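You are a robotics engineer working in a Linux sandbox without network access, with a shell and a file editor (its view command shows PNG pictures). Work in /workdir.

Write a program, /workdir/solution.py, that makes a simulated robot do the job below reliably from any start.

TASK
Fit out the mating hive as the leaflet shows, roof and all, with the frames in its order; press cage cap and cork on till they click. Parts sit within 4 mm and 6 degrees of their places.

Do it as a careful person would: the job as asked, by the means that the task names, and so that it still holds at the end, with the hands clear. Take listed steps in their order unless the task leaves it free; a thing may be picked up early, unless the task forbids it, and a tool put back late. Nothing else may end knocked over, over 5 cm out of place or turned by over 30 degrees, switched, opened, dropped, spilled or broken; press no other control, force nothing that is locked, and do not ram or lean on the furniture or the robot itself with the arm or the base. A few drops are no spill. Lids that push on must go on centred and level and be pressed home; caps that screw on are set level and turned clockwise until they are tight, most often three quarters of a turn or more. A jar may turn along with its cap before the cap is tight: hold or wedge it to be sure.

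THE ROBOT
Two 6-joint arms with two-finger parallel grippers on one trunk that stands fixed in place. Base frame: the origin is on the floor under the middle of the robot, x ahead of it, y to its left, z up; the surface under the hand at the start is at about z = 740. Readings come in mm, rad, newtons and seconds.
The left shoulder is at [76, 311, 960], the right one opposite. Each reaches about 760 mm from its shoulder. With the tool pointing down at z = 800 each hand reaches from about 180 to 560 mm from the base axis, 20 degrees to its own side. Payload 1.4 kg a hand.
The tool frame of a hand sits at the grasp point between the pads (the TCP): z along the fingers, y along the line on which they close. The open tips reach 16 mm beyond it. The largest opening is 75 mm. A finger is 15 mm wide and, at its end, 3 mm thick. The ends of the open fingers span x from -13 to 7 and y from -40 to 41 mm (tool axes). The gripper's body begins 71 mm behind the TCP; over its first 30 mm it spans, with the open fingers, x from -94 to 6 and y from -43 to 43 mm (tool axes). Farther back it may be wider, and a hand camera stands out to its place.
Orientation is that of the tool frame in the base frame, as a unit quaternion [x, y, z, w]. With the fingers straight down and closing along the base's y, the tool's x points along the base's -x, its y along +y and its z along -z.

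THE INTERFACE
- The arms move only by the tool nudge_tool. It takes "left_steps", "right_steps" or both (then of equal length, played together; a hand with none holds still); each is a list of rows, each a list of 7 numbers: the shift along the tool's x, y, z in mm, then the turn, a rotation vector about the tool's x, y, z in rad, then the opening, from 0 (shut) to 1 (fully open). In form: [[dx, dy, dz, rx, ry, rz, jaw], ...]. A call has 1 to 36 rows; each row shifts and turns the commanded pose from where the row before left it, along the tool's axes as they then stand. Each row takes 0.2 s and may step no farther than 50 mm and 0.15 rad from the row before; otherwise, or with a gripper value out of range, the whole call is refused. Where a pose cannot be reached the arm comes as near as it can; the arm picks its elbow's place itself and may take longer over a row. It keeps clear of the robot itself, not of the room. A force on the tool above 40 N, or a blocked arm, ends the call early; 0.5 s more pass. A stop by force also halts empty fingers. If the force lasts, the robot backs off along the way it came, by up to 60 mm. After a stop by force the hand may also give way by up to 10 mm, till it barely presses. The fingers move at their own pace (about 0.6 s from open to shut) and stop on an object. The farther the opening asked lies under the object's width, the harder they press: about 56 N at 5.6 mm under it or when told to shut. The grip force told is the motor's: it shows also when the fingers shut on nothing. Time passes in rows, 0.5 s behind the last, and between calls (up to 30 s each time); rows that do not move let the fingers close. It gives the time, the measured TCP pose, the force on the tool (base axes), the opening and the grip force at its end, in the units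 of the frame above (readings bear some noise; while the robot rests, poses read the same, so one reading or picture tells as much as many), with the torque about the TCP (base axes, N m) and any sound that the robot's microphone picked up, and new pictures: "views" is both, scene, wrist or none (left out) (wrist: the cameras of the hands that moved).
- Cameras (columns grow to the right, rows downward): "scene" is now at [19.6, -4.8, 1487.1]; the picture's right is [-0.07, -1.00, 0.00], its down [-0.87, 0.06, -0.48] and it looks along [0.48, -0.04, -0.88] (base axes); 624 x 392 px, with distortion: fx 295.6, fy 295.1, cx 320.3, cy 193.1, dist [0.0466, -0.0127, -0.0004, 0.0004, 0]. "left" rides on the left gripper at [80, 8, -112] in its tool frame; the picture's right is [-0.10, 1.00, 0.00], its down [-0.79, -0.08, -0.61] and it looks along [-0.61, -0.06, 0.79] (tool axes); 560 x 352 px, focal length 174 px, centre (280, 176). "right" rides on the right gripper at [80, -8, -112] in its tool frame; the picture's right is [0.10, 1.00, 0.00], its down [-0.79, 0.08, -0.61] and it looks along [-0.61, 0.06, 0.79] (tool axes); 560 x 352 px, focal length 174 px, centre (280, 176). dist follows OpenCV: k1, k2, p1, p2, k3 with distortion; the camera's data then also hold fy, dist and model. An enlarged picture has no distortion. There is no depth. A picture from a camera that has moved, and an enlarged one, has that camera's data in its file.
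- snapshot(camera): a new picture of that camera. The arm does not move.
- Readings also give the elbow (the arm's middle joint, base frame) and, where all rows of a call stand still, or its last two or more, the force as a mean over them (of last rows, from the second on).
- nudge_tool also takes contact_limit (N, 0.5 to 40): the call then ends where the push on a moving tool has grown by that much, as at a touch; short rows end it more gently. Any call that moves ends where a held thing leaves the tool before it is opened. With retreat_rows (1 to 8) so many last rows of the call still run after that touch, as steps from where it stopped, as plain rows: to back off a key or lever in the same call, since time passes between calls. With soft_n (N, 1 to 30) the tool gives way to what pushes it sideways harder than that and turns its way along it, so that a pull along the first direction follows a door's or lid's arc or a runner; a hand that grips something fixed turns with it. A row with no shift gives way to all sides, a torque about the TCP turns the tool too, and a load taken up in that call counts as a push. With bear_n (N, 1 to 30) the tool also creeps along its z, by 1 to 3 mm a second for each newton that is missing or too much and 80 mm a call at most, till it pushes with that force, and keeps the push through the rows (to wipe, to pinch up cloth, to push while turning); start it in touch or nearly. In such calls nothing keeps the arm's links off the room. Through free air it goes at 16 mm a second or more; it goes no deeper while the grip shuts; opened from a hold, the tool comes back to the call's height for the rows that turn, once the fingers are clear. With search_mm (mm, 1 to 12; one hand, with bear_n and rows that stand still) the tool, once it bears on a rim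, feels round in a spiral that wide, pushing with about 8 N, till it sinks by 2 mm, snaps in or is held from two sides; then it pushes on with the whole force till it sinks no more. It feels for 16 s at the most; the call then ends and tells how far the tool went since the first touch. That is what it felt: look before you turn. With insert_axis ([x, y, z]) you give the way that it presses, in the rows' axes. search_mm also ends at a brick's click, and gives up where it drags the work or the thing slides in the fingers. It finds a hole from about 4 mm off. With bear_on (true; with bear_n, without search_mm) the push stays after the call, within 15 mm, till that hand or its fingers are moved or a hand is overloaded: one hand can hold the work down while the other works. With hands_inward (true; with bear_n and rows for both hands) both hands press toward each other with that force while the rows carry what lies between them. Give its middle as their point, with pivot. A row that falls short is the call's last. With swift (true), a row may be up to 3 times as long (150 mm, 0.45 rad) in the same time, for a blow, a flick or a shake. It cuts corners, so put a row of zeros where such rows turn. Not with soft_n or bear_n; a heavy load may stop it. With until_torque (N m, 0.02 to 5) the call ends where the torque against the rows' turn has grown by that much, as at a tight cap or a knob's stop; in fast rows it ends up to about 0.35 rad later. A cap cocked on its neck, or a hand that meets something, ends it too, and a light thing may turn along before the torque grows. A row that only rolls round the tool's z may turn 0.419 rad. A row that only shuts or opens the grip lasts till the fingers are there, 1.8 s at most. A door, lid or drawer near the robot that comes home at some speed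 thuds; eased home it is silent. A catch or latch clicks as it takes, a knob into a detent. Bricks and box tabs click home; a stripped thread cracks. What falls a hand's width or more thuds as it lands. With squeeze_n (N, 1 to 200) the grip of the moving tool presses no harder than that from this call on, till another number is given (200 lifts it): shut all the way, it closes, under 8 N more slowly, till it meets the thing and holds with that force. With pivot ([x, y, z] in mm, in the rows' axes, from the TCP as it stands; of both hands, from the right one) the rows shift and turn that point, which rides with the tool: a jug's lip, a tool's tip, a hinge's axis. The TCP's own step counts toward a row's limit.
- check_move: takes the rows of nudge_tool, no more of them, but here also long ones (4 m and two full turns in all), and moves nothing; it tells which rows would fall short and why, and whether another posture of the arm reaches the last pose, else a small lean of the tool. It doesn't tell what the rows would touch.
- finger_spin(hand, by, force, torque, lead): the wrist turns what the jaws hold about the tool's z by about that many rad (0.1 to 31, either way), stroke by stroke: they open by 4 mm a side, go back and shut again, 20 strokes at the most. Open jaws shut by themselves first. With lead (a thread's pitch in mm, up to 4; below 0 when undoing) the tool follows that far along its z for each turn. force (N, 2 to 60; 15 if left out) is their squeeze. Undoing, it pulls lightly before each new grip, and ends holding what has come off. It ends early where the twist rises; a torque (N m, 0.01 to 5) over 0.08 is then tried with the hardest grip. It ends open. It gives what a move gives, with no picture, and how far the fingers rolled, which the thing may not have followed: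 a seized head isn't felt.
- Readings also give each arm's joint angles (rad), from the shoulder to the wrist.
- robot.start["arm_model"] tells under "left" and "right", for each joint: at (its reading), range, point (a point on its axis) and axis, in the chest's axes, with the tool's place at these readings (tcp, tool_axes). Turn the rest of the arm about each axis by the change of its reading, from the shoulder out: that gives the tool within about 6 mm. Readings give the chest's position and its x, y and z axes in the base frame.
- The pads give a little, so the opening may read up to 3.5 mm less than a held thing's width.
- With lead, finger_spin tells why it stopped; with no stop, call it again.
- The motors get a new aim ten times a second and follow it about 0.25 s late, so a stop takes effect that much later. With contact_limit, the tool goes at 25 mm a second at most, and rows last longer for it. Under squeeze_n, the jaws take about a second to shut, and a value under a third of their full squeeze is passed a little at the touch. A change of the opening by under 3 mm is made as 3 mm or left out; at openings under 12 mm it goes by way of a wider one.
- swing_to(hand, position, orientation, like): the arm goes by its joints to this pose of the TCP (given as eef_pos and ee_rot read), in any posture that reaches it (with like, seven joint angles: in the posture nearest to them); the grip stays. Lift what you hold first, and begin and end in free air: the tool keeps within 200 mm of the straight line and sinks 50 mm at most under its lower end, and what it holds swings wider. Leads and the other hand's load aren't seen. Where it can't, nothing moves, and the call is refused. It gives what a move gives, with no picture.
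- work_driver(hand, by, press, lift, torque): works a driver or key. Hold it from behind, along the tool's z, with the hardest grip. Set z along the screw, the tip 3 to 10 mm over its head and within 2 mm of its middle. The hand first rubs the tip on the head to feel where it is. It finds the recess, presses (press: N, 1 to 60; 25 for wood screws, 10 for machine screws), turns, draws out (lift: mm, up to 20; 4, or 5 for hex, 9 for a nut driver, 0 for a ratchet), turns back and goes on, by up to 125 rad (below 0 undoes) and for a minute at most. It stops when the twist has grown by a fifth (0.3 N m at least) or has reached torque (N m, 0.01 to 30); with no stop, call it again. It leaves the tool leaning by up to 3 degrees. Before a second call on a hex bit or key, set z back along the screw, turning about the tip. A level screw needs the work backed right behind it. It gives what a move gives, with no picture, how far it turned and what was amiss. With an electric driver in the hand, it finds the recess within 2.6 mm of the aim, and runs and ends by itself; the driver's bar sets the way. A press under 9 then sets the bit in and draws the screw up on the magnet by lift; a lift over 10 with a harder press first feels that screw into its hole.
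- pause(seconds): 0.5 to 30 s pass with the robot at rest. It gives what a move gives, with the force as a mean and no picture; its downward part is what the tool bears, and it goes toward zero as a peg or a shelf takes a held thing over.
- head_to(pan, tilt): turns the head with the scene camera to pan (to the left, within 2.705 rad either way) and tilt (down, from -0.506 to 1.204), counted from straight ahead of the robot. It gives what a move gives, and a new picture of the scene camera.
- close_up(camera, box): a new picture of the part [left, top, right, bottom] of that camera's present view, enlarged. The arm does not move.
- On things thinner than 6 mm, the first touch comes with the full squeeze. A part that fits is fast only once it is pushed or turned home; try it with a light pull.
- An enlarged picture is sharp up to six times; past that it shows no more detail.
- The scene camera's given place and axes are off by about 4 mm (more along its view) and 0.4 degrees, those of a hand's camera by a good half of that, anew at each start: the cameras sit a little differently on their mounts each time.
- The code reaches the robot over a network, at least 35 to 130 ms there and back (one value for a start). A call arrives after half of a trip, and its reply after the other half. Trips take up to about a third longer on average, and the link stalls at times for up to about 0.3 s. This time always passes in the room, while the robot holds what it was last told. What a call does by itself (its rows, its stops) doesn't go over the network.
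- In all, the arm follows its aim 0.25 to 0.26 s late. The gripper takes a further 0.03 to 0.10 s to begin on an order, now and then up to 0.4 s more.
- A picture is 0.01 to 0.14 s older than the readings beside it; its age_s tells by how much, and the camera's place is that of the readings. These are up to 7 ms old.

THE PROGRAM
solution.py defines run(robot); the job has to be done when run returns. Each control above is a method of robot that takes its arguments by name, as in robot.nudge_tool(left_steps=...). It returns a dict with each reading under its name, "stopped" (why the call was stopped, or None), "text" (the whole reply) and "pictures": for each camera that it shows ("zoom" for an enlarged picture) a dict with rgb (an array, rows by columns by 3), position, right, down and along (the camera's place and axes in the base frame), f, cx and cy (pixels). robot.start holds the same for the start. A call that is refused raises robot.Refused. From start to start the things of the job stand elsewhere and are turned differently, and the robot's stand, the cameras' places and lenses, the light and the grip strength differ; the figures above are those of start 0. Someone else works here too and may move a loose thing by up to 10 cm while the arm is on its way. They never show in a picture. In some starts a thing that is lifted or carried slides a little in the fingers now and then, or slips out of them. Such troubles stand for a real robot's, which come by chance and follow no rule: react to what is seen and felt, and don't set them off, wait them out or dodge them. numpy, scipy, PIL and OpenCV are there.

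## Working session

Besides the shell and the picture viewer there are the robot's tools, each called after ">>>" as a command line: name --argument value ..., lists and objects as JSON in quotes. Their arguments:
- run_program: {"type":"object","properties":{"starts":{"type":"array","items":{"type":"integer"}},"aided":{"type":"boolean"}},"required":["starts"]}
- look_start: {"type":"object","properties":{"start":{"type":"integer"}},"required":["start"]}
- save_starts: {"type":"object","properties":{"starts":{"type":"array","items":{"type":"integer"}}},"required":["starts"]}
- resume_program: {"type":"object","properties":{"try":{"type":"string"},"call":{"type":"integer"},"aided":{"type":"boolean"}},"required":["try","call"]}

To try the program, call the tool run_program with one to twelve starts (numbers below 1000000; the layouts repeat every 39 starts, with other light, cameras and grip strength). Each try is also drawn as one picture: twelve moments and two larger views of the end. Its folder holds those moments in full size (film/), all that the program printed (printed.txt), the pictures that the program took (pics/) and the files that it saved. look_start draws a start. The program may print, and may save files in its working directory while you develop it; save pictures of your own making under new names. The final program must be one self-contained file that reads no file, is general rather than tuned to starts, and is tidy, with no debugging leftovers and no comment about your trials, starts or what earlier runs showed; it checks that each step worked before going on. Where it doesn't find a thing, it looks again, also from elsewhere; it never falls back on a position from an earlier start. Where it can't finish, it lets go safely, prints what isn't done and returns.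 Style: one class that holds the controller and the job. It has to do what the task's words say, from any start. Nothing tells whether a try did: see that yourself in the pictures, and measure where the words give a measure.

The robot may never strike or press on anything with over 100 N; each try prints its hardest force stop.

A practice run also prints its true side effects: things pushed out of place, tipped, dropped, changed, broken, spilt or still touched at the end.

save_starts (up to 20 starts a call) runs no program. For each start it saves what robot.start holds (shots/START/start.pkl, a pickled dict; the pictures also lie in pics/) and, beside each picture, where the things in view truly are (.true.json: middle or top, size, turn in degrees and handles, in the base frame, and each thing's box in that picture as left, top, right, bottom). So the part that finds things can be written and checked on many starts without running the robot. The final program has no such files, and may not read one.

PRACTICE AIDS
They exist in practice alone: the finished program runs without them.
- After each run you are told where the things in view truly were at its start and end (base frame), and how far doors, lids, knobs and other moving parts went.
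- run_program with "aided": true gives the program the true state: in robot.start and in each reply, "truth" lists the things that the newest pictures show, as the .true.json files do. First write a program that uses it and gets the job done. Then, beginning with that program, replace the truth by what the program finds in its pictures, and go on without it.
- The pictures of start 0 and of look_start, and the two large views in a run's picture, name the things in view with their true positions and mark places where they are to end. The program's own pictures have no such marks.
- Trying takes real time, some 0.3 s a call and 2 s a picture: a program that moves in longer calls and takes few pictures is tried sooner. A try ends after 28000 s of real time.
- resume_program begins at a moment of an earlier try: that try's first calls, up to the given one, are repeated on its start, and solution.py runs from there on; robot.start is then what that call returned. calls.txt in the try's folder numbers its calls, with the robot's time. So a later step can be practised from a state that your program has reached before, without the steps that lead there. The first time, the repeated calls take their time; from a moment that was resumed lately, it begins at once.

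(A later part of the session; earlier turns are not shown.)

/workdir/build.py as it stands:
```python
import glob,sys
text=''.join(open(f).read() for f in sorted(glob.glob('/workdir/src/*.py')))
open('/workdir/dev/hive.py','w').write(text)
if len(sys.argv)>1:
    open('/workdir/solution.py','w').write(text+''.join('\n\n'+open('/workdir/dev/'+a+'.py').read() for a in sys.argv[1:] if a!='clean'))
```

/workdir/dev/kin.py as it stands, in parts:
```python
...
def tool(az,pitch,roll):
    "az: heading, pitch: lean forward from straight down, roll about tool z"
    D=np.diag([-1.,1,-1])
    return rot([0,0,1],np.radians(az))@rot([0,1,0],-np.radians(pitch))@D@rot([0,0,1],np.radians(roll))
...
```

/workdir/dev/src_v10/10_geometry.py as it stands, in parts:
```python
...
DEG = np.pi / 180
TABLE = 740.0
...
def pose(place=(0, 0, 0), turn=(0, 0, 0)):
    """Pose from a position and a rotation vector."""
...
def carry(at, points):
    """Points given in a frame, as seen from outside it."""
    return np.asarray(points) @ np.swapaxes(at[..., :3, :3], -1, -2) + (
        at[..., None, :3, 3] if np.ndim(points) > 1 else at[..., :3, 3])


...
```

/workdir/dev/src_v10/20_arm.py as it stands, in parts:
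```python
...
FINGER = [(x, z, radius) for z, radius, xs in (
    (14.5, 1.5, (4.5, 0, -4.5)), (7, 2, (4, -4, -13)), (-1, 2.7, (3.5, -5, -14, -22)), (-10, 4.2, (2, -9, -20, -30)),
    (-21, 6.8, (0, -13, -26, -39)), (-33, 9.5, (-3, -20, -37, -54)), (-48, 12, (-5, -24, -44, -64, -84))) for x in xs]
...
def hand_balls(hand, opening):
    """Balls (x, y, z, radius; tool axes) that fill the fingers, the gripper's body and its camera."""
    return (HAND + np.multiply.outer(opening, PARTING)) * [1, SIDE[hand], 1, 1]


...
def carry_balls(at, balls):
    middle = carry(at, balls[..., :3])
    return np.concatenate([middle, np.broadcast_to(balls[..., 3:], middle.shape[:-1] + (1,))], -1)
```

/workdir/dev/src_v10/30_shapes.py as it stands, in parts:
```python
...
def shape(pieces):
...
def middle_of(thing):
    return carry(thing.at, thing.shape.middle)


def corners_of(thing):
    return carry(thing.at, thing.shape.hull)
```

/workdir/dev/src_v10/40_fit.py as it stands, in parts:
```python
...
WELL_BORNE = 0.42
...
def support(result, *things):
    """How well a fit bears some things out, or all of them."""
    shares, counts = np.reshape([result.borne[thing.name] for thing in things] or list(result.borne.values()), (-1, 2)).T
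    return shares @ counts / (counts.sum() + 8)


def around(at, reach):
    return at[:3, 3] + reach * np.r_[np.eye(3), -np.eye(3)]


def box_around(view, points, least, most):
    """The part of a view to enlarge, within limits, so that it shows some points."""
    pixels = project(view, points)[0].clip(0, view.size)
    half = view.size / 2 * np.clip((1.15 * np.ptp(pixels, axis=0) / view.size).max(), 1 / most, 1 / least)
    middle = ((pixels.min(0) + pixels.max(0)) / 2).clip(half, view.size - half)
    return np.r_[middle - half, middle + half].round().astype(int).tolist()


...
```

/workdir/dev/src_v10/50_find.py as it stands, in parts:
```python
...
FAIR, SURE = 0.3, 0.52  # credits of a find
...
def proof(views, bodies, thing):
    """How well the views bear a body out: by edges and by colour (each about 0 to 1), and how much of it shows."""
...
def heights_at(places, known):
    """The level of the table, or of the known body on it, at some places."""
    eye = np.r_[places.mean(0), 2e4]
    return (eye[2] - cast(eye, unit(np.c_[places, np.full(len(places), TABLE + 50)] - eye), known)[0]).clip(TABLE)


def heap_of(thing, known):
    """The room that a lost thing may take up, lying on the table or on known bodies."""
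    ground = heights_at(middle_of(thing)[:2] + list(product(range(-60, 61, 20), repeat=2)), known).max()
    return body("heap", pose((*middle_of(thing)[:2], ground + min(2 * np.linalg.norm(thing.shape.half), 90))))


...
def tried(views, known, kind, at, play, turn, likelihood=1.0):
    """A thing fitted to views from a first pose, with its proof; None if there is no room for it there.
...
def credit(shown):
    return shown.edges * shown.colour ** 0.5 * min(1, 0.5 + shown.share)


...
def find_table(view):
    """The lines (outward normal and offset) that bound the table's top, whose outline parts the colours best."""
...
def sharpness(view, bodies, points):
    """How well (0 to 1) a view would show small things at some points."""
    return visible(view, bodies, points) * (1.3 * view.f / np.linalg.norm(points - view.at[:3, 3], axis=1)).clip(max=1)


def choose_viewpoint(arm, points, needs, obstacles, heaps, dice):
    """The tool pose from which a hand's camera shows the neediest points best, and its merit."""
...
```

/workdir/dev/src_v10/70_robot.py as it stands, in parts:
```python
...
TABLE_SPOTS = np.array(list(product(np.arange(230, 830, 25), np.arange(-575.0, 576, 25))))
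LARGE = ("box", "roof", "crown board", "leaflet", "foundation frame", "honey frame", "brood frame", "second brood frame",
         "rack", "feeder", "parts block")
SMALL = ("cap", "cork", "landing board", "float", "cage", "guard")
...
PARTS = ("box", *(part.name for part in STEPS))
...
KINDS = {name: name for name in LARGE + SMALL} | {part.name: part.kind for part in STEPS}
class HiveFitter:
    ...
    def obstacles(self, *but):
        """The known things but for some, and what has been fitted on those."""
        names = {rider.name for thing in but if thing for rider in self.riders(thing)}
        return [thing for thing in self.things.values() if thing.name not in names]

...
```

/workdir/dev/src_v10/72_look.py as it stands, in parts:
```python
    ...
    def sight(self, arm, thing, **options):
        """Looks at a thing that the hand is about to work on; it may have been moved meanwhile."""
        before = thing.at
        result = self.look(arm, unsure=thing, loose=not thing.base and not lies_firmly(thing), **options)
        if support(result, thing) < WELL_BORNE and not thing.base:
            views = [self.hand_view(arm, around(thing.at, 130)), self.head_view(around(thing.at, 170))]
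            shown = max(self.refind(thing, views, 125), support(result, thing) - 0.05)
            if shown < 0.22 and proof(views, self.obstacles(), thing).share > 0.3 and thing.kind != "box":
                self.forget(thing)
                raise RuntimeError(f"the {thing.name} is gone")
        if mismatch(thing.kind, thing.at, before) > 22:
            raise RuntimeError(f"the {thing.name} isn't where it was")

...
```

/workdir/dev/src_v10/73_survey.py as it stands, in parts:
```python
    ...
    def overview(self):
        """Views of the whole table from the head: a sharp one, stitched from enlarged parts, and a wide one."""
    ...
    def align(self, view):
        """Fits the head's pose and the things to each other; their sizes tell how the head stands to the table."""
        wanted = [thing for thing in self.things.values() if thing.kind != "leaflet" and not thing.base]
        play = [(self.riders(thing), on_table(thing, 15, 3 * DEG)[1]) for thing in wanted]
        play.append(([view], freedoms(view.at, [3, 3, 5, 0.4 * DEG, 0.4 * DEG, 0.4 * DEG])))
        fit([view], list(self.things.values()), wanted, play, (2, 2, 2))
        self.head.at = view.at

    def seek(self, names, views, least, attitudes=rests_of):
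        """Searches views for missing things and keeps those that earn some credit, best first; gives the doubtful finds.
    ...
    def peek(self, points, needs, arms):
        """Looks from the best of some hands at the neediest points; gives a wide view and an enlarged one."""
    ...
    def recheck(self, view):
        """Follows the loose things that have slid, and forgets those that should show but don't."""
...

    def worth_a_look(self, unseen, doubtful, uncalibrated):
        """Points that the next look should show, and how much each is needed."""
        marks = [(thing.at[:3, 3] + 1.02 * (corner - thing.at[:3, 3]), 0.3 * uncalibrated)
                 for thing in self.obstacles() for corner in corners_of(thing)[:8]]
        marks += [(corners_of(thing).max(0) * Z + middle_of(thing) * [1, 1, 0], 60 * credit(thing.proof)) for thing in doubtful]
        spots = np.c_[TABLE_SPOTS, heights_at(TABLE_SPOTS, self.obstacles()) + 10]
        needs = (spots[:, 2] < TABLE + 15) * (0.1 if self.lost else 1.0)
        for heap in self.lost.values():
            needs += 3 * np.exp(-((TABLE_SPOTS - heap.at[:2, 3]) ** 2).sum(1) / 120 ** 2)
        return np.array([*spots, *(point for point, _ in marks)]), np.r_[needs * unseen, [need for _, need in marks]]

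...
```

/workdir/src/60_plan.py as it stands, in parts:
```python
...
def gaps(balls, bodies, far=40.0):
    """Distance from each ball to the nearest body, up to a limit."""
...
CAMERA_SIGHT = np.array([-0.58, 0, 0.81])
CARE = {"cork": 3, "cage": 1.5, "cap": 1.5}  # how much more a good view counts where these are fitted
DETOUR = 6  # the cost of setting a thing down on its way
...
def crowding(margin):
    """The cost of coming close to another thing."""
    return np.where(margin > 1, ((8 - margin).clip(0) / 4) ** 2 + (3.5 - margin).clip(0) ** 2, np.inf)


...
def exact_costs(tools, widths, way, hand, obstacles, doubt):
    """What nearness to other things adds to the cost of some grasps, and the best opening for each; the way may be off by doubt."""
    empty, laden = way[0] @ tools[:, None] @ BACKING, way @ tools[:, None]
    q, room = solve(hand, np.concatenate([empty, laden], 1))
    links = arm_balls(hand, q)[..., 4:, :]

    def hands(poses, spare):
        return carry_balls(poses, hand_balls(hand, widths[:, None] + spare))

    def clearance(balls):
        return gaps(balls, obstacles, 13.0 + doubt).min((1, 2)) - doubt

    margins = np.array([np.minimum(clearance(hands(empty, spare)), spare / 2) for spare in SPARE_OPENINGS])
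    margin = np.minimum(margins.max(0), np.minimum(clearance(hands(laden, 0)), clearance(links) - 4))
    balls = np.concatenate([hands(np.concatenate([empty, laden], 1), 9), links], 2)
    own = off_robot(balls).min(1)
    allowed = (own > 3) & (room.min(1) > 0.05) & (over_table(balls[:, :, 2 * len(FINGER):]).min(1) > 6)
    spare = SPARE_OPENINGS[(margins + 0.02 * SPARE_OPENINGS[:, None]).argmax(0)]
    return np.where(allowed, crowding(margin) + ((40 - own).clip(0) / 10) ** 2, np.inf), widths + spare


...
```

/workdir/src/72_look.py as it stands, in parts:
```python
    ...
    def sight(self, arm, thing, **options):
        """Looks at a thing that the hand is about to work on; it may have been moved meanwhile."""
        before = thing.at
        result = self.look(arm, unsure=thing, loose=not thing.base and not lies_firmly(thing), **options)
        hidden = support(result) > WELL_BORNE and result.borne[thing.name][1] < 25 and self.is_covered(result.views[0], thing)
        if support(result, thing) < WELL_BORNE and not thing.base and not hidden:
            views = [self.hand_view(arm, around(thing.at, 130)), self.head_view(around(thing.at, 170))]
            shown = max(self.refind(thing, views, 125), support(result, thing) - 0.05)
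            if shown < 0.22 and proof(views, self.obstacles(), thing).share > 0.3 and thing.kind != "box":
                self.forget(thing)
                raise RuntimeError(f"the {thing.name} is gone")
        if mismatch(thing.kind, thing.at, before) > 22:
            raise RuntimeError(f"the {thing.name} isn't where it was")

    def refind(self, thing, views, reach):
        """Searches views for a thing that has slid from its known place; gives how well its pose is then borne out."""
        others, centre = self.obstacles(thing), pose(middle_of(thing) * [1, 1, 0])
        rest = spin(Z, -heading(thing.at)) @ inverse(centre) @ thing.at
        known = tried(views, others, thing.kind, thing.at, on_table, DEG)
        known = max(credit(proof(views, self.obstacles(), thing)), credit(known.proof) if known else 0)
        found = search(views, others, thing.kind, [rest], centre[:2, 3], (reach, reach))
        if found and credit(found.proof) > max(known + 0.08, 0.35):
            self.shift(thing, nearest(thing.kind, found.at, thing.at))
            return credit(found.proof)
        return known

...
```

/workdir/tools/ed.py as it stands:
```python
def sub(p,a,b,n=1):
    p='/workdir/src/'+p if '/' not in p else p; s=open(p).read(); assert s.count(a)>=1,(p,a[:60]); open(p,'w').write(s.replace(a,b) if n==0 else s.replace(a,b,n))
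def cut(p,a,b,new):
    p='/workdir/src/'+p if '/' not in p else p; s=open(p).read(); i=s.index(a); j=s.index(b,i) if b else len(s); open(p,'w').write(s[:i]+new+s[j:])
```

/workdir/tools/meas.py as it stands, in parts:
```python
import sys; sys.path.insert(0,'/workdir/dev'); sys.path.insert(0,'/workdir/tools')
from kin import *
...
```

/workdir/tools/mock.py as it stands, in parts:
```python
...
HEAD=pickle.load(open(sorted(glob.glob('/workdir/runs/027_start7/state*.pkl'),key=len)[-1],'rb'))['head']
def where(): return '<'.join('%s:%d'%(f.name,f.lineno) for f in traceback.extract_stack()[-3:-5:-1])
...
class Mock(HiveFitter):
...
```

```bash
cd /workdir && python3 - <<'E'
import sys; sys.path[:0]=['/workdir/tools','/workdir']
from ed import *
sub('72_look.py','''        hidden = support(result) > WELL_BORNE and result.borne[thing.name][1] < 25 and self.is_covered(result.views[0], thing)
        if support(result, thing) < WELL_BORNE and not thing.base and not hidden:
''','''        if support(result, thing) < WELL_BORNE and not thing.base:
''')
sub('72_look.py','''        known = tried(views, others, thing.kind, thing.at, on_table, DEG)
        known = max(credit(proof(views, self.obstacles(), thing)), credit(known.proof) if known else 0)
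''','''        shown, known = proof(views, self.obstacles(), thing), tried(views, others, thing.kind, thing.at, on_table, DEG)
        known = max(credit(shown), credit(known.proof) if known else 0)
''')
sub('72_look.py','max(known + 0.08, 0.35):','max(known + 0.08, 0.35 if shown.share > 0.25 else SURE + 0.05):')
sub('60_plan.py','''CARE = {''','''LINE_OF_SIGHT = np.linspace((16, 0, -22, 1), (66, 0, -92, 1), 14)
CARE = {''')
sub('60_plan.py','''    return np.where(allowed, crowding(margin) + ((40 - own).clip(0) / 10) ** 2, np.inf), widths + spare''',
'''    unseen = gaps(carry_balls(laden[:, 0], LINE_OF_SIGHT), obstacles, 1.0).min(1) < 0
    return np.where(allowed, crowding(margin) + ((40 - own).clip(0) / 10) ** 2 + 4 * unseen, np.inf), widths + spare''')
cut('73_survey.py','    def worth_a_look',None,'''    def worth_a_look(self, spots, hidden, unseen, doubtful):
        """Points that the next look should show, and how much each is needed.

        hidden and unseen tell how little the head and the hands have so far seen of some spots.
        """
        def near(thing, reach):
            return np.exp(-((spots - middle_of(thing))[:, :2] ** 2).sum(1) / reach ** 2)

        needs = hidden * ((spots[:, 2] < TABLE + 15) * (0.1 if self.lost else 1.0) + sum(3 * near(heap, 120) for heap in self.lost.values()))
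        needs += sum(100 * max(credit(thing.proof) - 0.15, 0) * near(thing, 20) for thing in doubtful)
        marks = np.concatenate([thing.at[:3, 3] + 1.02 * (corners_of(thing)[:8] - thing.at[:3, 3]) for thing in self.obstacles()])
        uncalibrated = not all(arm.calibrated for arm in self.arms.values())
        return np.r_[spots, marks], np.r_[needs * unseen, np.full(len(marks), 0.3 * uncalibrated)]

    def survey(self):
        """Looks over the table, from the head and then from the hands, till every part is found."""
        sharp, wide = self.overview()
        self.recheck(sharp)
        views, unseen, first = [sharp], np.ones(len(TABLE_SPOTS)), self.ground is None
        for turn in range(9):
            doubtful = self.seek(list(self.lost), views, SURE - 0.022 * turn, leanings if turn in (2, 3, 4, 6) else rests_of)
            for name in LARGE:
                if name not in self.lost and (name != "feeder" or "rack" in self.things) and (first or name in PARTS):
                    doubtful += self.seek([name], views + [wide] * (name == "leaflet"), FAIR - 0.02 * turn)
            if first and not turn:
                self.align(sharp)
            doubtful += self.seek([name for name in SMALL if name not in self.lost], views, SURE - 0.022 * turn)
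            missing = [name for name in (KINDS if first and turn < 4 else PARTS) if name not in self.things]
            uncalibrated = [arm for arm in self.arms.values() if not arm.calibrated]
            if not missing and not uncalibrated:
                self.ground = find_table(wide) if first else self.ground
                return True
            for thing in doubtful if turn > 1 else ():
                if thing.name in SMALL and thing.name not in self.lost and credit(thing.proof) > FAIR:
                    self.lost[thing.name] = heap_of(thing, self.obstacles())
            if first and turn == 2 and "guard" in missing and "parts block" in self.things:
                self.lost["guard"] = heap_of(self.things["parts block"], self.obstacles())
            spots = np.c_[TABLE_SPOTS, heights_at(TABLE_SPOTS, self.obstacles()) + 10]
            hidden = 1 - 0.9 * sharpness(sharp, self.obstacles(), spots)
            views[1:] = self.peek(*self.worth_a_look(spots, hidden, unseen, doubtful), uncalibrated or self.arms.values())
            unseen *= 1 - 0.9 * sharpness(views[-1], self.obstacles(), spots)
        raise RuntimeError("nothing is seen of the " + ", ".join(missing))
''')
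E
python3 build.py; cat tools/g9.py; sed -n 1,194p src/30_shapes.py | sed -n 60,194p
```

```text
from lk import *
def views_at(run,tiles,wide,zoom):
    L=looks(run)[wide]; S=L['post']; H=S['head']
    sharp=view_of(stitch([pic_of(run,n) for n in tiles]),H.at,H.blind); sharp.table=H.table
    w=views_of(run,L)[0]; arm=Record(**S['arms'][L['hand']])
    z=view_of(pic_of(run,zoom),eye_of(arm),w.blind); z.table=balance(z,arm.table)
    return [sharp,w,z],[t for t in things_of(S).values() if t.kind!='guard']
CASES=[('034_start126',range(4,10),21,22),('034_start126',range(4,10),206,207),('032_start87',None,20,21)]
def case(k):
    run,tiles,w,z=CASES[k]; P=sorted(pic_files(run))
    tiles=P[1:7] if k!=1 else [n for n in P if 186<n<196][-6:] or P[1:7]
    return views_at(run,tiles,w,z)
if __name__=='__main__':
  for k in map(int,sys.argv[1:]):
    V,known=case(k); block=[t for t in known if t.kind=='parts block'][0]; t=time.time()
    EV=[evened(v,known) for v in V]; out=[]
    for i,v in enumerate(EV):
        for rank,at in zip(range(16),candidates(v,known,'guard',leanings('guard'),block.at[:2,3],(170,170),True)):
            th=tried(EV,known,'guard',at,in_the_air,10*DEG,.85)
            if th: out.append((credit(th.proof),i,rank,np.arccos(th.at[2,2])/DEG,middle_of(th)-middle_of(block)-[55,35,8],th))
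    print('case',k,'%.0fs'%(time.time()-t))
    for c,i,r,tilt,e,th in sorted(out,key=lambda o:-o[0])[:7]: print('  %.2f view %d rank %d tilt %.0f'%(c,i,r,tilt),e.round(),'e%.2f c%.2f s%.2f'%(th.proof.edges,th.proof.colour,th.proof.share))
    pickle.dump([o[:5]+(o[5].at,) for o in out],open('/tmp/g9_%d.pkl'%k,'wb'))
    return Record(pieces=pieces, edges=np.concatenate([p.edges for p in pieces]),
                  hull=corners[ConvexHull(corners).vertices], middle=(low + high) / 2, half=(high - low) / 2,
                  middles=np.array([p.middle for p in pieces]), halves=np.array([p.half for p in pieces]),
                  round=np.array([p.round for p in pieces]))


TEETH = [(x - 5.5, x + 5.5) for x in -97.7 + 35.1 * np.arange(5)] + [(101, 104.6)]
CAGE_SLOT, CORK_HOLE, PLY = (-27.8, -38.0), (74.0, 38.2), 6.0

SHAPES = {name: shape(pieces) for name, pieces in {
    "box": (block(119, 80, (16, 28), "yellow") + block(46, 80, (0, 6), "oak")
            + pair((46, 119), 80, (0, 16), "yellow", X) + pair((104.6, 119), 80, (28, 135), "yellow", X)
            + pair(104.6, (74.5, 80), (121, 135), "yellow", Y) + block(104.6, (65.5, 80), (28, 121), "yellow")
            + block(104.6, (-80, -65.5), (39, 121), "yellow") + pair((30, 104.6), (-80, -65.5), (28, 39), "yellow", X)
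            + pair((34, 48), (-89, -86.5), (19, 62.5), "oak", X) + pair((41.4, 48), (-86.5, -80), (19, 62.5), "oak", X)
            + [tooth for xs in TEETH for tooth in pair(xs, (65.8, 74.5), (121, 129), "steel", Y)]),
    "guard": (block(40, (-4, 0), (0, 56), "steel") + block(6, (-26, -4), (38, 56), "steel")
              + [piece([(x + 4.2 * np.cos(a), y, 8 + 4.2 * np.sin(a)) for a in np.arange(0.5, 8) * np.pi / 4
                        for y in (-4.1, 0.1)], "black") for x in range(-24, 25, 12)]),
    "landing board": block(45, 39.5, (0, 9), "wood") + block(7, (-37, -23), (9, 26), "wood"),
    "foundation frame": comb_frame("lemon"),
    "brood frame": comb_frame("brown"),
    "honey frame": comb_frame("orange"),
    "feeder": (pair((19.5, 23), 58, (0, 94), "green", X) + pair(19.5, (54.5, 58), (0, 94), "green", Y)
               + pair(23, (58, 73), (84, 94), "green", Y) + block(19.5, 54.5, (0, 3), "green")),
    "float": block(17, 52, (0, 7.5), "oak") + drum([(7.5, 5.7), (84, 5.7)], "wood"),
    "crown board": (pair(119, (72.5, 80), (PLY, 30), "wood", Y) + pair((111.5, 119), 72.5, (PLY, 30), "wood", X)
                    + block(111.5, 5.5, (PLY, 28), "wood")
                    + sheet((-119, 119), (-80, 0), (0, PLY), CAGE_SLOT[0] + np.array([-6.5, 6.5]),
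                            CAGE_SLOT[1] + np.array([-17.8, 17.8]), "ply")
                    + sheet((-119, 119), (0, 80), (0, PLY), CORK_HOLE[0] + np.array([-12.5, 12.5]),
                            CORK_HOLE[1] + np.array([-12.5, 12.5]), "ply")),
    "cage": block(6, 17, (0, 56), "white") + block(9, 20, (56, 65), "white") + drum([(65, 5.7), (73, 5.7)], "white"),
    "cap": drum([(0, 9.5), (12, 9.5)], "red"),
    "cork": drum([(0, 12), (8, 12)], "cork") + drum([(8, 17.9), (22, 17.9), (24, 16.6)], "cork"),
    "roof": (block(129, 90, (0, 42), "yellow") + block(129.5, 90.5, (42, 45), "zinc")
             + block(59, 8.5, (45, 66), "wood")),
    "rack": (block(125, 74, (0, 6), "dark") + pair(125, (63, 74), (84, 94), "dark", Y)
             + pair((115, 125), (63, 74), (6, 84), "dark", X) + pair((115, 125), (-74, -63), (6, 84), "dark", X)),
    "parts block": (block(50, 45, (0, 24), "dark") + block(41, (19, 25), (24, 24.1), "black")
                    + block(18.5, (-26.5, -13), (24, 24.1), "black")),
    "leaflet": [piece([(x, *corner) for x in (-210, 210) for corner in ((0, 0), (0, 297), (239, 121))], "paper")],
    "apron": block(60, (-200, -80), (0, 100), "table"),
    "hand": (block((-95, 15), 48, (-110, -50), "dark") + block((-40, 10), 30, (-50, 16), "dark")
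             + block((0, 105), 28, (-140, -95), "dark") + block((-90, 0), 45, (-280, -110), "dark")),
    "berth": block(205, 165, (0, 100), "table"),
    "heap": block(90, 90, (-300, 0), "dark"),
    "robot": (block((-200, 196), 416, (872, 888), "dark") + pair((-20, 140), (220, 380), (888, 1000), "dark", Y)
              + block((-80, 70), 70, (888, 1600), "dark") + block((-200, 160), 440, (820, 888), "dark")),
}.items()}
FRAMES = ("foundation frame", "honey frame", "brood frame")
SHAPES |= {kind + " top": shape([part for part in SHAPES[kind].pieces if part.middle[2] > 84]) for kind in FRAMES}

SYMMETRY = {"box": 1, "guard": 1, "landing board": 1, "crown board": 1, "leaflet": 1, "parts block": 1, "cap": 24, "cork": 24}


def likenesses(kind):
    """The turns about its own upright axis that leave a thing as it was."""
    count = SYMMETRY.get(kind, 2)
    return spin(Z, np.arange(count) * 2 * np.pi / count)


def nearest(kind, at, other):
    """Of the poses in which a thing looks the same, the one that is turned most like another pose."""
    alike = at @ likenesses(kind)
    return alike[np.linalg.norm(turn_of(alike @ inverse(other)), axis=1).argmin()]


def full_turn(kind, at):
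    """The least turn about the upright that leaves a thing in a pose as it was."""
    return 2 * np.pi / (len(likenesses(kind)) if abs(at[2, 2]) > 0.99 else 1)


def resting(kind, up):
    """A thing on the table with one of its own directions pointing up."""
    at = pose(turn=unit(np.cross(up, Z) + 1e-6 * X) * np.arccos(np.clip(up[2], -1, 1)))
    at[:3, 3] = -carry(at, SHAPES[kind].middle) * [1, 1, 0]
    at[2, 3] = TABLE - carry(at, SHAPES[kind].hull)[:, 2].min()
    return at


def unlike(kind, ups, angle):
    """A thing on the table in those of some attitudes that differ from each other by an angle or more."""
    kept = []
    for up in ups:
        if all((carry(likenesses(kind), up) @ other).max() < np.cos(angle) for other in kept):
            kept.append(up)
    return [resting(kind, up) for up in kept]


@cache
def rests_of(kind):
    """The ways in which a thing lies firmly on the table; it usually stands, and is set down, in the first."""
    form, lean = SHAPES[kind], {"guard": 60, "leaflet": -26.8}.get(kind, 0) * DEG
    masses = form.halves.prod(1)
    rocking = carry(spin(Z, np.arange(8) * 45 * DEG) @ spin(X, 13 * DEG), Z)

    def height(ups):
        return ((masses @ form.middles / masses.sum() - form.hull) @ ups.T).max(0)

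    ups = sorted(-ConvexHull(form.hull).equations[:, :3], key=height)
    firm = [up for up in ups if height(rocking @ resting(kind, up)[:3, :3]).min() > height(up)]
    return unlike(kind, [carry(spin(X, -lean), Z), *firm], 15 * DEG)


def leanings(kind):
    """Attitudes all round, for a thing that lies propped on others."""
    return unlike(kind, unit(np.random.default_rng(0).normal(size=(600, 3))), 22 * DEG)


def lies_firmly(thing):
    ups = carry(likenesses(thing.kind), thing.at[2, :3])
    return max((ups @ rest[2, :3]).max() for rest in rests_of(thing.kind)) > np.cos(1.5 * DEG)


def body(kind, at, name=None):
    return Record(kind=kind, name=name or kind, shape=SHAPES[kind], at=at, base=None)


def among(thing, others):
    return any(thing is other for other in others)


def is_small(thing):
    return np.linalg.norm(thing.shape.half) < 75


def middle_of(thing):
    return carry(thing.at, thing.shape.middle)


def corners_of(thing):
    return carry(thing.at, thing.shape.hull)
```

```bash
cd /workdir/tools && export OMP_NUM_THREADS=1 && cat > cover.py <<'E'
from mock import *
for k in map(int,sys.argv[1:]):
    m=Mock(k); sharp=Record(**{**vars(HEAD)}); sharp.f*=3; sharp.centre=sharp.centre*3; sharp.size=sharp.size*3
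    def seen(v,t): return (sharpness(v,[o for o in m.things.values() if o is not t],carry(t.at,t.shape.edges[:,:2].mean(1)))).mean()
    hid=[t for t in m.things.values() if t.kind in SMALL and seen(sharp,t)<.6]
    for t in hid: t.h=seen(sharp,t); del m.things[t.name]
    if not hid: continue
    unseen=np.ones(len(TABLE_SPOTS)); out={t.name:[] for t in hid}
    for turn in range(5):
        spots=np.c_[TABLE_SPOTS, heights_at(TABLE_SPOTS, m.obstacles()) + 10]; hidden=1-.9*sharpness(sharp,m.obstacles(),spots)
        points,needs=m.worth_a_look(spots,hidden,unseen,[])
        arms=[a for a in m.arms.values() if not a.calibrated] or m.arms.values()
        best=max((choose_viewpoint(a,points,needs,m.obstacles(),[],m.dice) for a in arms),key=lambda o:o.merit); a=best.arm; a.calibrated=True
        wide=Record(**{**vars(a.lens),'at':best.tool@a.mount,'blind':carry_balls(best.tool,hand_balls(a.hand,75))[:2*len(FINGER)]})
        gains=needs*sharpness(wide,m.obstacles(),points); c=points[np.argmax((np.linalg.norm(points[:, None] - points, axis=2) < 100) @ gains)]
        b=box_around(wide,around(pose(c),110),1.5,3.2); z=wide.size[0]/(b[2]-b[0]); zoom=Record(**{**vars(wide),'f':wide.f*z,'centre':(wide.centre-b[:2])*z})
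        unseen*=1-.9*sharpness(zoom,m.obstacles(),spots)
        for t in hid: out[t.name].append('%.1f'%max(seen(zoom,t),seen(wide,t)))
    print(k,{t.name+' %.1f'%t.h:' '.join(out[t.name]) for t in hid},flush=True)
E
(python3 cover.py $(seq 0 19) > /tmp/c1.txt 2>&1 &) ; python3 cover.py $(seq 20 38) > /tmp/c2.txt 2>&1; sleep 5; cat /tmp/c1.txt /tmp/c2.txt
```

```text
0 {'float 0.3': '0.4 1.0 0.4 0.0 0.0'}
1 {'guard 0.0': '0.4 0.0 0.0 0.9 0.2', 'landing board 0.0': '0.3 0.8 0.2 0.3 0.0'}
2 {'guard 0.0': '0.4 0.7 1.0 0.3 0.0', 'cap 0.0': '0.4 1.0 1.0 0.4 0.0'}
5 {'guard 0.5': '0.9 0.0 0.6 0.7 0.0'}
6 {'cap 0.0': '0.1 0.0 0.0 1.0 0.0'}
8 {'float 0.3': '0.3 0.2 1.0 0.0 0.0'}
10 {'landing board 0.5': '0.5 1.0 0.1 0.3 1.0', 'cap 0.0': '0.4 1.0 0.0 0.2 1.0'}
11 {'landing board 0.2': '1.0 0.1 0.3 0.4 0.0'}
22 {'cork 0.2': '0.4 1.0 1.0 0.4 0.3'}
24 {'float 0.4': '0.4 0.8 0.4 0.5 0.3'}
26 {'landing board 0.2': '0.4 0.4 1.0 0.1 0.0', 'cork 0.1': '0.4 0.0 0.6 0.0 0.5'}
29 {'cap 0.1': '0.3 1.0 0.5 0.4 0.4'}
32 {'guard 0.4': '1.0 0.3 0.0 1.0 0.0'}
35 {'cap 0.0': '0.4 0.0 0.8 0.4 0.0'}
36 {'landing board 0.4': '0.4 0.2 0.0 1.0 0.3', 'cap 0.0': '0.0 1.0 0.5 1.0 0.5'}
38 {'guard 0.4': '0.9 0.0 0.0 1.0 0.1', 'cap 0.0': '0.3 1.0 0.7 0.3 0.0'}
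```

```bash
cd /workdir/tools && export OMP_NUM_THREADS=1 && (QUIET=1 timeout 500 python3 mock.py 0 16 > /tmp/c1.txt 2>&1 &) ; QUIET=1 timeout 500 python3 mock.py 5 > /tmp/c2.txt 2>&1; sleep 1; cat /tmp/c1.txt /tmp/c2.txt
```

```text
0 148s sim1046 looks112 rake(landi,l80,-19) stop(feede,l3) rake(landi,l80,-19) drag(box) rake(landi,l80,-19) stop(float,r10) rake(landi,l80,-19) sweep(l 0.81) shove(guard,l120,63) stop(float,r2) stop(cork,r3) drag(box) stop(landi,l7) stop(landi,l9) lan:l13 gua:l14 gua:l14 fou:l5 bro:l4 sec:l4 hon:l4 fee:l5 flo:r3 cro:r3 stop(cage,l16) cag:l5 cor:r4 cap:r8 roo:r6
16 {'guard 0.5': '0.0 1.0 0.1 0.9 0.0'}
5 229s sim1259 looks136 stop(cage,l4) stop(feede,r2) stop(cork,r4) stop(cork,r4) drag(box) drag(rack) rake(guard,l60,30) sweep(l 0.91) shove(guard,l120,47) drag(box) stop(float,l3) stop(landi,l14) lan:r9 rake(guard,l60,8) sweep(l 0.91) gua:l17 gua:r2 fou:l10 bro:l9 sec:l10 hon:l9 fee:r4 rake(roof,r120,20) stop(float,l15) rake(roof,r120,20) sweep(r 1.0) shove(roof,r100,18) flo:r3 stop(crown,r1) cro:r1 cag:l8 cor:r8 cap:r6 roo:r17
```

```bash
cd /workdir && sleep 120; cat /tmp/c1.txt | tail -1 | cut -c1-900; pkill -f mock.py; python3 build.py hooks full; cp -r src dev/src_v11
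```

```text
16 {'guard 0.5': '0.0 1.0 0.1 0.9 0.0'}
```

>>> run_program --starts '[164,166,167,168,173,174,175,178]' --aided true

```text
start 164: the program ran to its end; ended at 1741 s after 1119 calls; force stops 0; side effects: none; picture: runs/035_start164/film.png
truly, at the start (base frame, mm): hive box middle [501.0, -165.0, 807.0], turned -83.0 degrees; landing board middle [674.0, -7.0, 753.0], turned -3.0 degrees; mouse guard middle [689.0, 296.0, 745.0], turned -48.0 degrees; foundation frame middle [436.0, 201.0, 797.0], turned -86.0 degrees; brood frame middle [442.0, 121.0, 797.0], turned -86.0 degrees; brood frame middle [433.0, 241.0, 797.0], turned -86.0 degrees; honey frame middle [439.0, 161.0, 797.0], turned -86.0 degrees; frame feeder middle [348.0, -109.0, 787.0], turned -8.0 degrees; feeder float middle [645.0, -132.0, 782.0], turned 168.0 degrees; crown board middle [429.0, -467.0, 755.0], turned -93.0 degrees; queen cage middle [506.0, 370.0, 776.0], turned 101.0 degrees; hive roof middle [624.0, -458.0, 773.0], turned -89.0 degrees; cage cap middle [349.0, -294.0, 746.0], turned -82.0 degrees; feed cork middle [318.0, -220.0, 752.0], turned -95.0 degrees; frame rack middle [440.0, 151.0, 787.0], turned -86.0 degrees; parts block middle [600.0, 210.0, 752.0], turned -90.0 degrees
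truly, at the end (base frame, mm): hive box middle [464.0, -157.0, 807.0], turned -132.0 degrees; landing board middle [407.0, -106.0, 759.0], turned -132.0 degrees; mouse guard middle [397.0, -97.0, 794.0], turned -132.0 degrees; brood frame middle [472.0, -152.0, 824.0], turned -132.0 degrees; crown board middle [466.0, -160.0, 890.0], turned -132.0 degrees; queen cage middle [457.0, -114.0, 861.0], turned 48.0 degrees; hive roof middle [467.0, -159.0, 900.0], turned 48.0 degrees; feed cork middle [444.0, -240.0, 885.0], turned 28.0 degrees
The hive is fitted out.

start 166: the program ran to its end; ended at 2496 s after 1216 calls; force stops 0; side effects: none; picture: runs/035_start166/film.png
truly, at the start (base frame, mm): hive box middle [383.0, -87.0, 807.0], turned -94.0 degrees; landing board middle [566.0, -30.0, 753.0], turned -21.0 degrees; mouse guard middle [428.0, 351.0, 745.0], turned 104.0 degrees; foundation frame middle [278.0, 236.0, 797.0], turned -85.0 degrees; brood frame middle [284.0, 156.0, 797.0], turned -85.0 degrees; brood frame middle [275.0, 276.0, 797.0], turned -85.0 degrees; honey frame middle [281.0, 196.0, 797.0], turned -85.0 degrees; frame feeder middle [289.0, 101.0, 797.0], turned -85.0 degrees; feeder float middle [224.0, -114.0, 782.0], turned 21.0 degrees; crown board middle [301.0, -442.0, 755.0], turned -75.0 degrees; queen cage middle [269.0, 356.0, 776.0], turned -85.0 degrees; hive roof middle [583.0, -481.0, 773.0], turned -148.0 degrees; feed cork middle [256.0, -261.0, 752.0], turned 176.0 degrees; frame rack middle [282.0, 186.0, 787.0], turned -85.0 degrees; parts block middle [500.0, 260.0, 752.0], turned -90.0 degrees
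truly, at the end (base frame, mm): hive box middle [485.0, -99.0, 807.0], turned -118.0 degrees; landing board middle [419.0, -64.0, 759.0], turned -118.0 degrees; mouse guard middle [406.0, -57.0, 794.0], turned -118.0 degrees; crown board middle [490.0, -103.0, 890.0], turned -118.0 degrees; queen cage middle [468.0, -61.0, 861.0], turned -118.0 degrees; hive roof middle [490.0, -102.0, 900.0], turned -118.0 degrees; cage cap middle [468.0, -61.0, 896.0], turned -131.0 degrees; feed cork middle [489.0, -186.0, 885.0], turned -33.0 degrees; frame rack middle [282.0, 186.0, 787.0], turned -85.0 degrees
Trouble: nothing is seen of the float.
Trouble: nothing is seen of the float.
Trouble: nothing is seen of the float.
Trouble: nothing is seen of the float.
The hive is fitted out.

start 167: the program ran to its end; ended at 2491 s after 1563 calls; force stops 0; side effects: none; picture: runs/035_start167/film.png
truly, at the start (base frame, mm): hive box middle [393.0, -4.0, 807.0], turned -87.0 degrees; landing board middle [559.0, -82.0, 753.0], turned -85.0 degrees; mouse guard middle [567.0, 98.0, 745.0], turned -167.0 degrees; foundation frame middle [335.0, 357.0, 797.0], turned -97.0 degrees; brood frame middle [325.0, 277.0, 797.0], turned -97.0 degrees; brood frame middle [340.0, 396.0, 797.0], turned -97.0 degrees; honey frame middle [330.0, 317.0, 797.0], turned -97.0 degrees; frame feeder middle [319.0, 222.0, 797.0], turned -97.0 degrees; feeder float middle [238.0, 76.0, 782.0], turned -162.0 degrees; crown board middle [273.0, -326.0, 755.0], turned -91.0 degrees; queen cage middle [197.0, 303.0, 776.0], turned -66.0 degrees; hive roof middle [498.0, -320.0, 773.0], turned -83.0 degrees; cage cap middle [235.0, -97.0, 746.0], turned -130.0 degrees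; feed cork middle [221.0, -163.0, 752.0], turned -92.0 degrees; frame rack middle [329.0, 307.0, 787.0], turned -97.0 degrees; parts block middle [500.0, 360.0, 752.0], turned -90.0 degrees
truly, at the end (base frame, mm): hive box middle [362.0, 63.0, 807.0], turned 9.0 degrees; landing board middle [373.0, -12.0, 759.0], turned 9.0 degrees; mouse guard middle [376.0, -26.0, 794.0], turned 9.0 degrees; crown board middle [361.0, 66.0, 890.0], turned 9.0 degrees; queen cage middle [340.0, 25.0, 861.0], turned 9.0 degrees; hive roof middle [362.0, 67.0, 900.0], turned 9.0 degrees; cage cap middle [340.0, 25.0, 896.0], turned -7.0 degrees; feed cork middle [428.0, 114.0, 885.0], turned -12.0 degrees; frame rack middle [329.0, 329.0, 787.0], turned -98.0 degrees
Trouble: the right arm was stopped in row 1 (right hand): the held thing left the tool; the commanded pose is now the measured one.
The hive is fitted out.

start 168: the program ran to its end; ended at 1466 s after 1017 calls; force stops 0; side effects: none; picture: runs/035_start168/film.png
truly, at the start (base frame, mm): hive box middle [543.0, -74.0, 807.0], turned -98.0 degrees; landing board middle [616.0, 123.0, 753.0], turned -161.0 degrees; mouse guard middle [757.0, 136.0, 745.0], turned -129.0 degrees; foundation frame middle [396.0, 261.0, 797.0], turned -79.0 degrees; brood frame middle [412.0, 183.0, 797.0], turned -79.0 degrees; brood frame middle [388.0, 301.0, 797.0], turned -79.0 degrees; honey frame middle [404.0, 222.0, 797.0], turned -79.0 degrees; frame feeder middle [422.0, 129.0, 797.0], turned -79.0 degrees; feeder float middle [330.0, -148.0, 782.0], turned -5.0 degrees; crown board middle [395.0, -452.0, 755.0], turned -88.0 degrees; hive roof middle [616.0, -367.0, 773.0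], turned -84.0 degrees; cage cap middle [396.0, -121.0, 746.0], turned 113.0 degrees; feed cork middle [386.0, -251.0, 752.0], turned -82.0 degrees; frame rack middle [406.0, 212.0, 787.0], turned -79.0 degrees; parts block middle [600.0, 260.0, 752.0], turned -90.0 degrees
truly, at the end (base frame, mm): hive box middle [418.0, -130.0, 807.0], turned -138.0 degrees; landing board middle [367.0, -74.0, 759.0], turned -138.0 degrees; mouse guard middle [358.0, -64.0, 794.0], turned -138.0 degrees; foundation frame middle [480.0, -80.0, 824.0], turned -138.0 degrees; brood frame middle [429.0, -129.0, 824.0], turned -138.0 degrees; brood frame middle [454.0, -103.0, 824.0], turned -138.0 degrees; honey frame middle [402.0, -150.0, 824.0], turned -138.0 degrees; frame feeder middle [365.0, -183.0, 824.0], turned -138.0 degrees; feeder float middle [367.0, -183.0, 823.0], turned 41.0 degrees; crown board middle [419.0, -134.0, 890.0], turned -138.0 degrees; hive roof middle [420.0, -133.0, 900.0], turned 42.0 degrees
Trouble: the foundation frame doesn't go in.
The hive is fitted out.

start 173: the program ran to its end; ended at 1358 s after 947 calls; force stops 0; side effects: none; picture: runs/035_start173/film.png
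truly, at the start (base frame, mm): hive box middle [464.0, -40.0, 807.0], turned 95.0 degrees; landing board middle [658.0, 148.0, 753.0], turned 169.0 degrees; mouse guard middle [470.0, 436.0, 745.0], turned -144.0 degrees; foundation frame middle [427.0, 290.0, 797.0], turned -83.0 degrees; brood frame middle [437.0, 210.0, 797.0], turned -83.0 degrees; brood frame middle [422.0, 329.0, 797.0], turned -83.0 degrees; honey frame middle [432.0, 250.0, 797.0], turned -83.0 degrees; frame feeder middle [656.0, -5.0, 787.0], turned 164.0 degrees; feeder float middle [301.0, 140.0, 782.0], turned 176.0 degrees; crown board middle [380.0, -377.0, 755.0], turned -92.0 degrees; queen cage middle [556.0, 146.0, 776.0], turned 174.0 degrees; hive roof middle [609.0, -350.0, 773.0], turned -95.0 degrees; cage cap middle [348.0, -208.0, 746.0], turned 179.0 degrees; feed cork middle [325.0, -2.0, 752.0], turned -144.0 degrees; frame rack middle [433.0, 240.0, 787.0], turned -83.0 degrees; parts block middle [600.0, 310.0, 752.0], turned -90.0 degrees
truly, at the end (base frame, mm): hive box middle [457.0, -79.0, 807.0], turned -133.0 degrees; landing board middle [402.0, -27.0, 759.0], turned -133.0 degrees; mouse guard middle [391.0, -18.0, 794.0], turned -133.0 degrees; brood frame middle [465.0, -74.0, 824.0], turned -133.0 degrees; frame feeder middle [411.0, -137.0, 824.0], turned 47.0 degrees; crown board middle [459.0, -83.0, 890.0], turned -133.0 degrees; queen cage middle [451.0, -36.0, 861.0], turned -133.0 degrees; hive roof middle [461.0, -83.0, 900.0], turned -133.0 degrees; feed cork middle [437.0, -163.0, 885.0], turned -28.0 degrees
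The hive is fitted out.

start 174: the program ran to its end; ended at 1762 s after 1214 calls; force stops 0; side effects: none; picture: runs/035_start174/film.png
truly, at the start (base frame, mm): hive box middle [588.0, -62.0, 807.0], turned -95.0 degrees; landing board middle [634.0, 175.0, 753.0], turned 55.0 degrees; mouse guard middle [730.0, 394.0, 745.0], turned -97.0 degrees; foundation frame middle [453.0, 297.0, 797.0], turned -93.0 degrees; brood frame middle [448.0, 217.0, 797.0], turned -93.0 degrees; brood frame middle [456.0, 337.0, 797.0], turned -93.0 degrees; honey frame middle [451.0, 257.0, 797.0], turned -93.0 degrees; frame feeder middle [445.0, 162.0, 797.0], turned -93.0 degrees; feeder float middle [439.0, -129.0, 782.0], turned -165.0 degrees; crown board middle [390.0, -391.0, 755.0], turned -80.0 degrees; queen cage middle [329.0, 378.0, 776.0], turned -154.0 degrees; hive roof middle [618.0, -367.0, 773.0], turned -89.0 degrees; cage cap middle [344.0, 66.0, 746.0], turned 42.0 degrees; feed cork middle [389.0, -19.0, 752.0], turned -6.0 degrees; frame rack middle [450.0, 247.0, 787.0], turned -93.0 degrees
truly, at the end (base frame, mm): hive box middle [393.0, 27.0, 807.0], turned 0.0 degrees; landing board middle [393.0, -49.0, 759.0], turned 0.0 degrees; mouse guard middle [394.0, -63.0, 794.0], turned 0.0 degrees; crown board middle [394.0, 31.0, 890.0], turned 0.0 degrees; queen cage middle [368.0, -7.0, 861.0], turned -180.0 degrees; hive roof middle [395.0, 32.0, 900.0], turned -180.0 degrees
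The hive is fitted out.

start 175: the program ran to its end; ended at 1199 s after 909 calls; force stops 0; side effects: none; picture: runs/035_start175/film.png
truly, at the start (base frame, mm): hive box middle [508.0, 60.0, 807.0], turned 166.0 degrees; landing board middle [660.0, 238.0, 753.0], turned -12.0 degrees; mouse guard middle [495.0, 257.0, 745.0], turned -76.0 degrees; foundation frame middle [320.0, 430.0, 797.0], turned -86.0 degrees; brood frame middle [325.0, 350.0, 797.0], turned -86.0 degrees; brood frame middle [317.0, 470.0, 797.0], turned -86.0 degrees; honey frame middle [323.0, 390.0, 797.0], turned -86.0 degrees; frame feeder middle [329.0, 295.0, 797.0], turned -86.0 degrees; feeder float middle [276.0, 116.0, 782.0], turned 45.0 degrees; crown board middle [308.0, -360.0, 755.0], turned -88.0 degrees; queen cage middle [447.0, 399.0, 776.0], turned -45.0 degrees; hive roof middle [520.0, -292.0, 773.0], turned -100.0 degrees; cage cap middle [317.0, -124.0, 746.0], turned -89.0 degrees; feed cork middle [330.0, -53.0, 752.0], turned -128.0 degrees; frame rack middle [323.0, 380.0, 787.0], turned -86.0 degrees; parts block middle [550.0, 410.0, 752.0], turned -90.0 degrees
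truly, at the end (base frame, mm): hive box middle [366.0, 93.0, 807.0], turned 21.0 degrees; landing board middle [393.0, 22.0, 759.0], turned 21.0 degrees; mouse guard middle [397.0, 9.0, 794.0], turned 21.0 degrees; crown board middle [364.0, 97.0, 890.0], turned 21.0 degrees; queen cage middle [352.0, 52.0, 861.0], turned -160.0 degrees; hive roof middle [364.0, 97.0, 900.0], turned -159.0 degrees; cage cap middle [352.0, 52.0, 896.0], turned 8.0 degrees; feed cork middle [420.0, 158.0, 885.0], turned -155.0 degrees; frame rack middle [323.0, 380.0, 787.0], turned -86.0 degrees
Trouble: the roof isn't between the fingers.
The hive is fitted out.

start 178: the program ran to its end; ended at 1573 s after 1118 calls; force stops 0; side effects: none; picture: runs/035_start178/film.png
truly, at the start (base frame, mm): hive box middle [489.0, -10.0, 807.0], turned -86.0 degrees; landing board middle [578.0, 219.0, 753.0], turned -44.0 degrees; mouse guard middle [665.0, 462.0, 745.0], turned 43.0 degrees; foundation frame middle [408.0, 384.0, 797.0], turned -83.0 degrees; brood frame middle [417.0, 305.0, 797.0], turned -83.0 degrees; brood frame middle [403.0, 424.0, 797.0], turned -83.0 degrees; honey frame middle [412.0, 344.0, 797.0], turned -83.0 degrees; frame feeder middle [424.0, 250.0, 797.0], turned -83.0 degrees; feeder float middle [323.0, -14.0, 782.0], turned 91.0 degrees; crown board middle [381.0, -372.0, 755.0], turned -92.0 degrees; queen cage middle [415.0, 502.0, 776.0], turned -86.0 degrees; hive roof middle [594.0, -324.0, 773.0], turned -93.0 degrees; cage cap middle [380.0, -207.0, 746.0], turned -179.0 degrees; frame rack middle [414.0, 335.0, 787.0], turned -83.0 degrees; parts block middle [600.0, 360.0, 752.0], turned -90.0 degrees
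truly, at the end (base frame, mm): hive box middle [393.0, 40.0, 807.0], turned 0.0 degrees; landing board middle [394.0, -35.0, 759.0], turned 1.0 degrees; mouse guard middle [394.0, -49.0, 794.0], turned 0.0 degrees; crown board middle [391.0, 45.0, 890.0], turned 0.0 degrees; queen cage middle [364.0, 8.0, 861.0], turned -179.0 degrees; hive roof middle [392.0, 46.0, 900.0], turned -180.0 degrees; cage cap middle [364.0, 8.0, 896.0], turned 14.0 degrees; feed cork middle [465.0, 84.0, 885.0], turned 104.0 degrees; frame rack middle [412.0, 334.0, 787.0], turned -83.0 degrees
Trouble: the right arm was stopped in row 8 (right hand): the held thing left the tool; the commanded pose is now the measured one.
The hive is fitted out.
```

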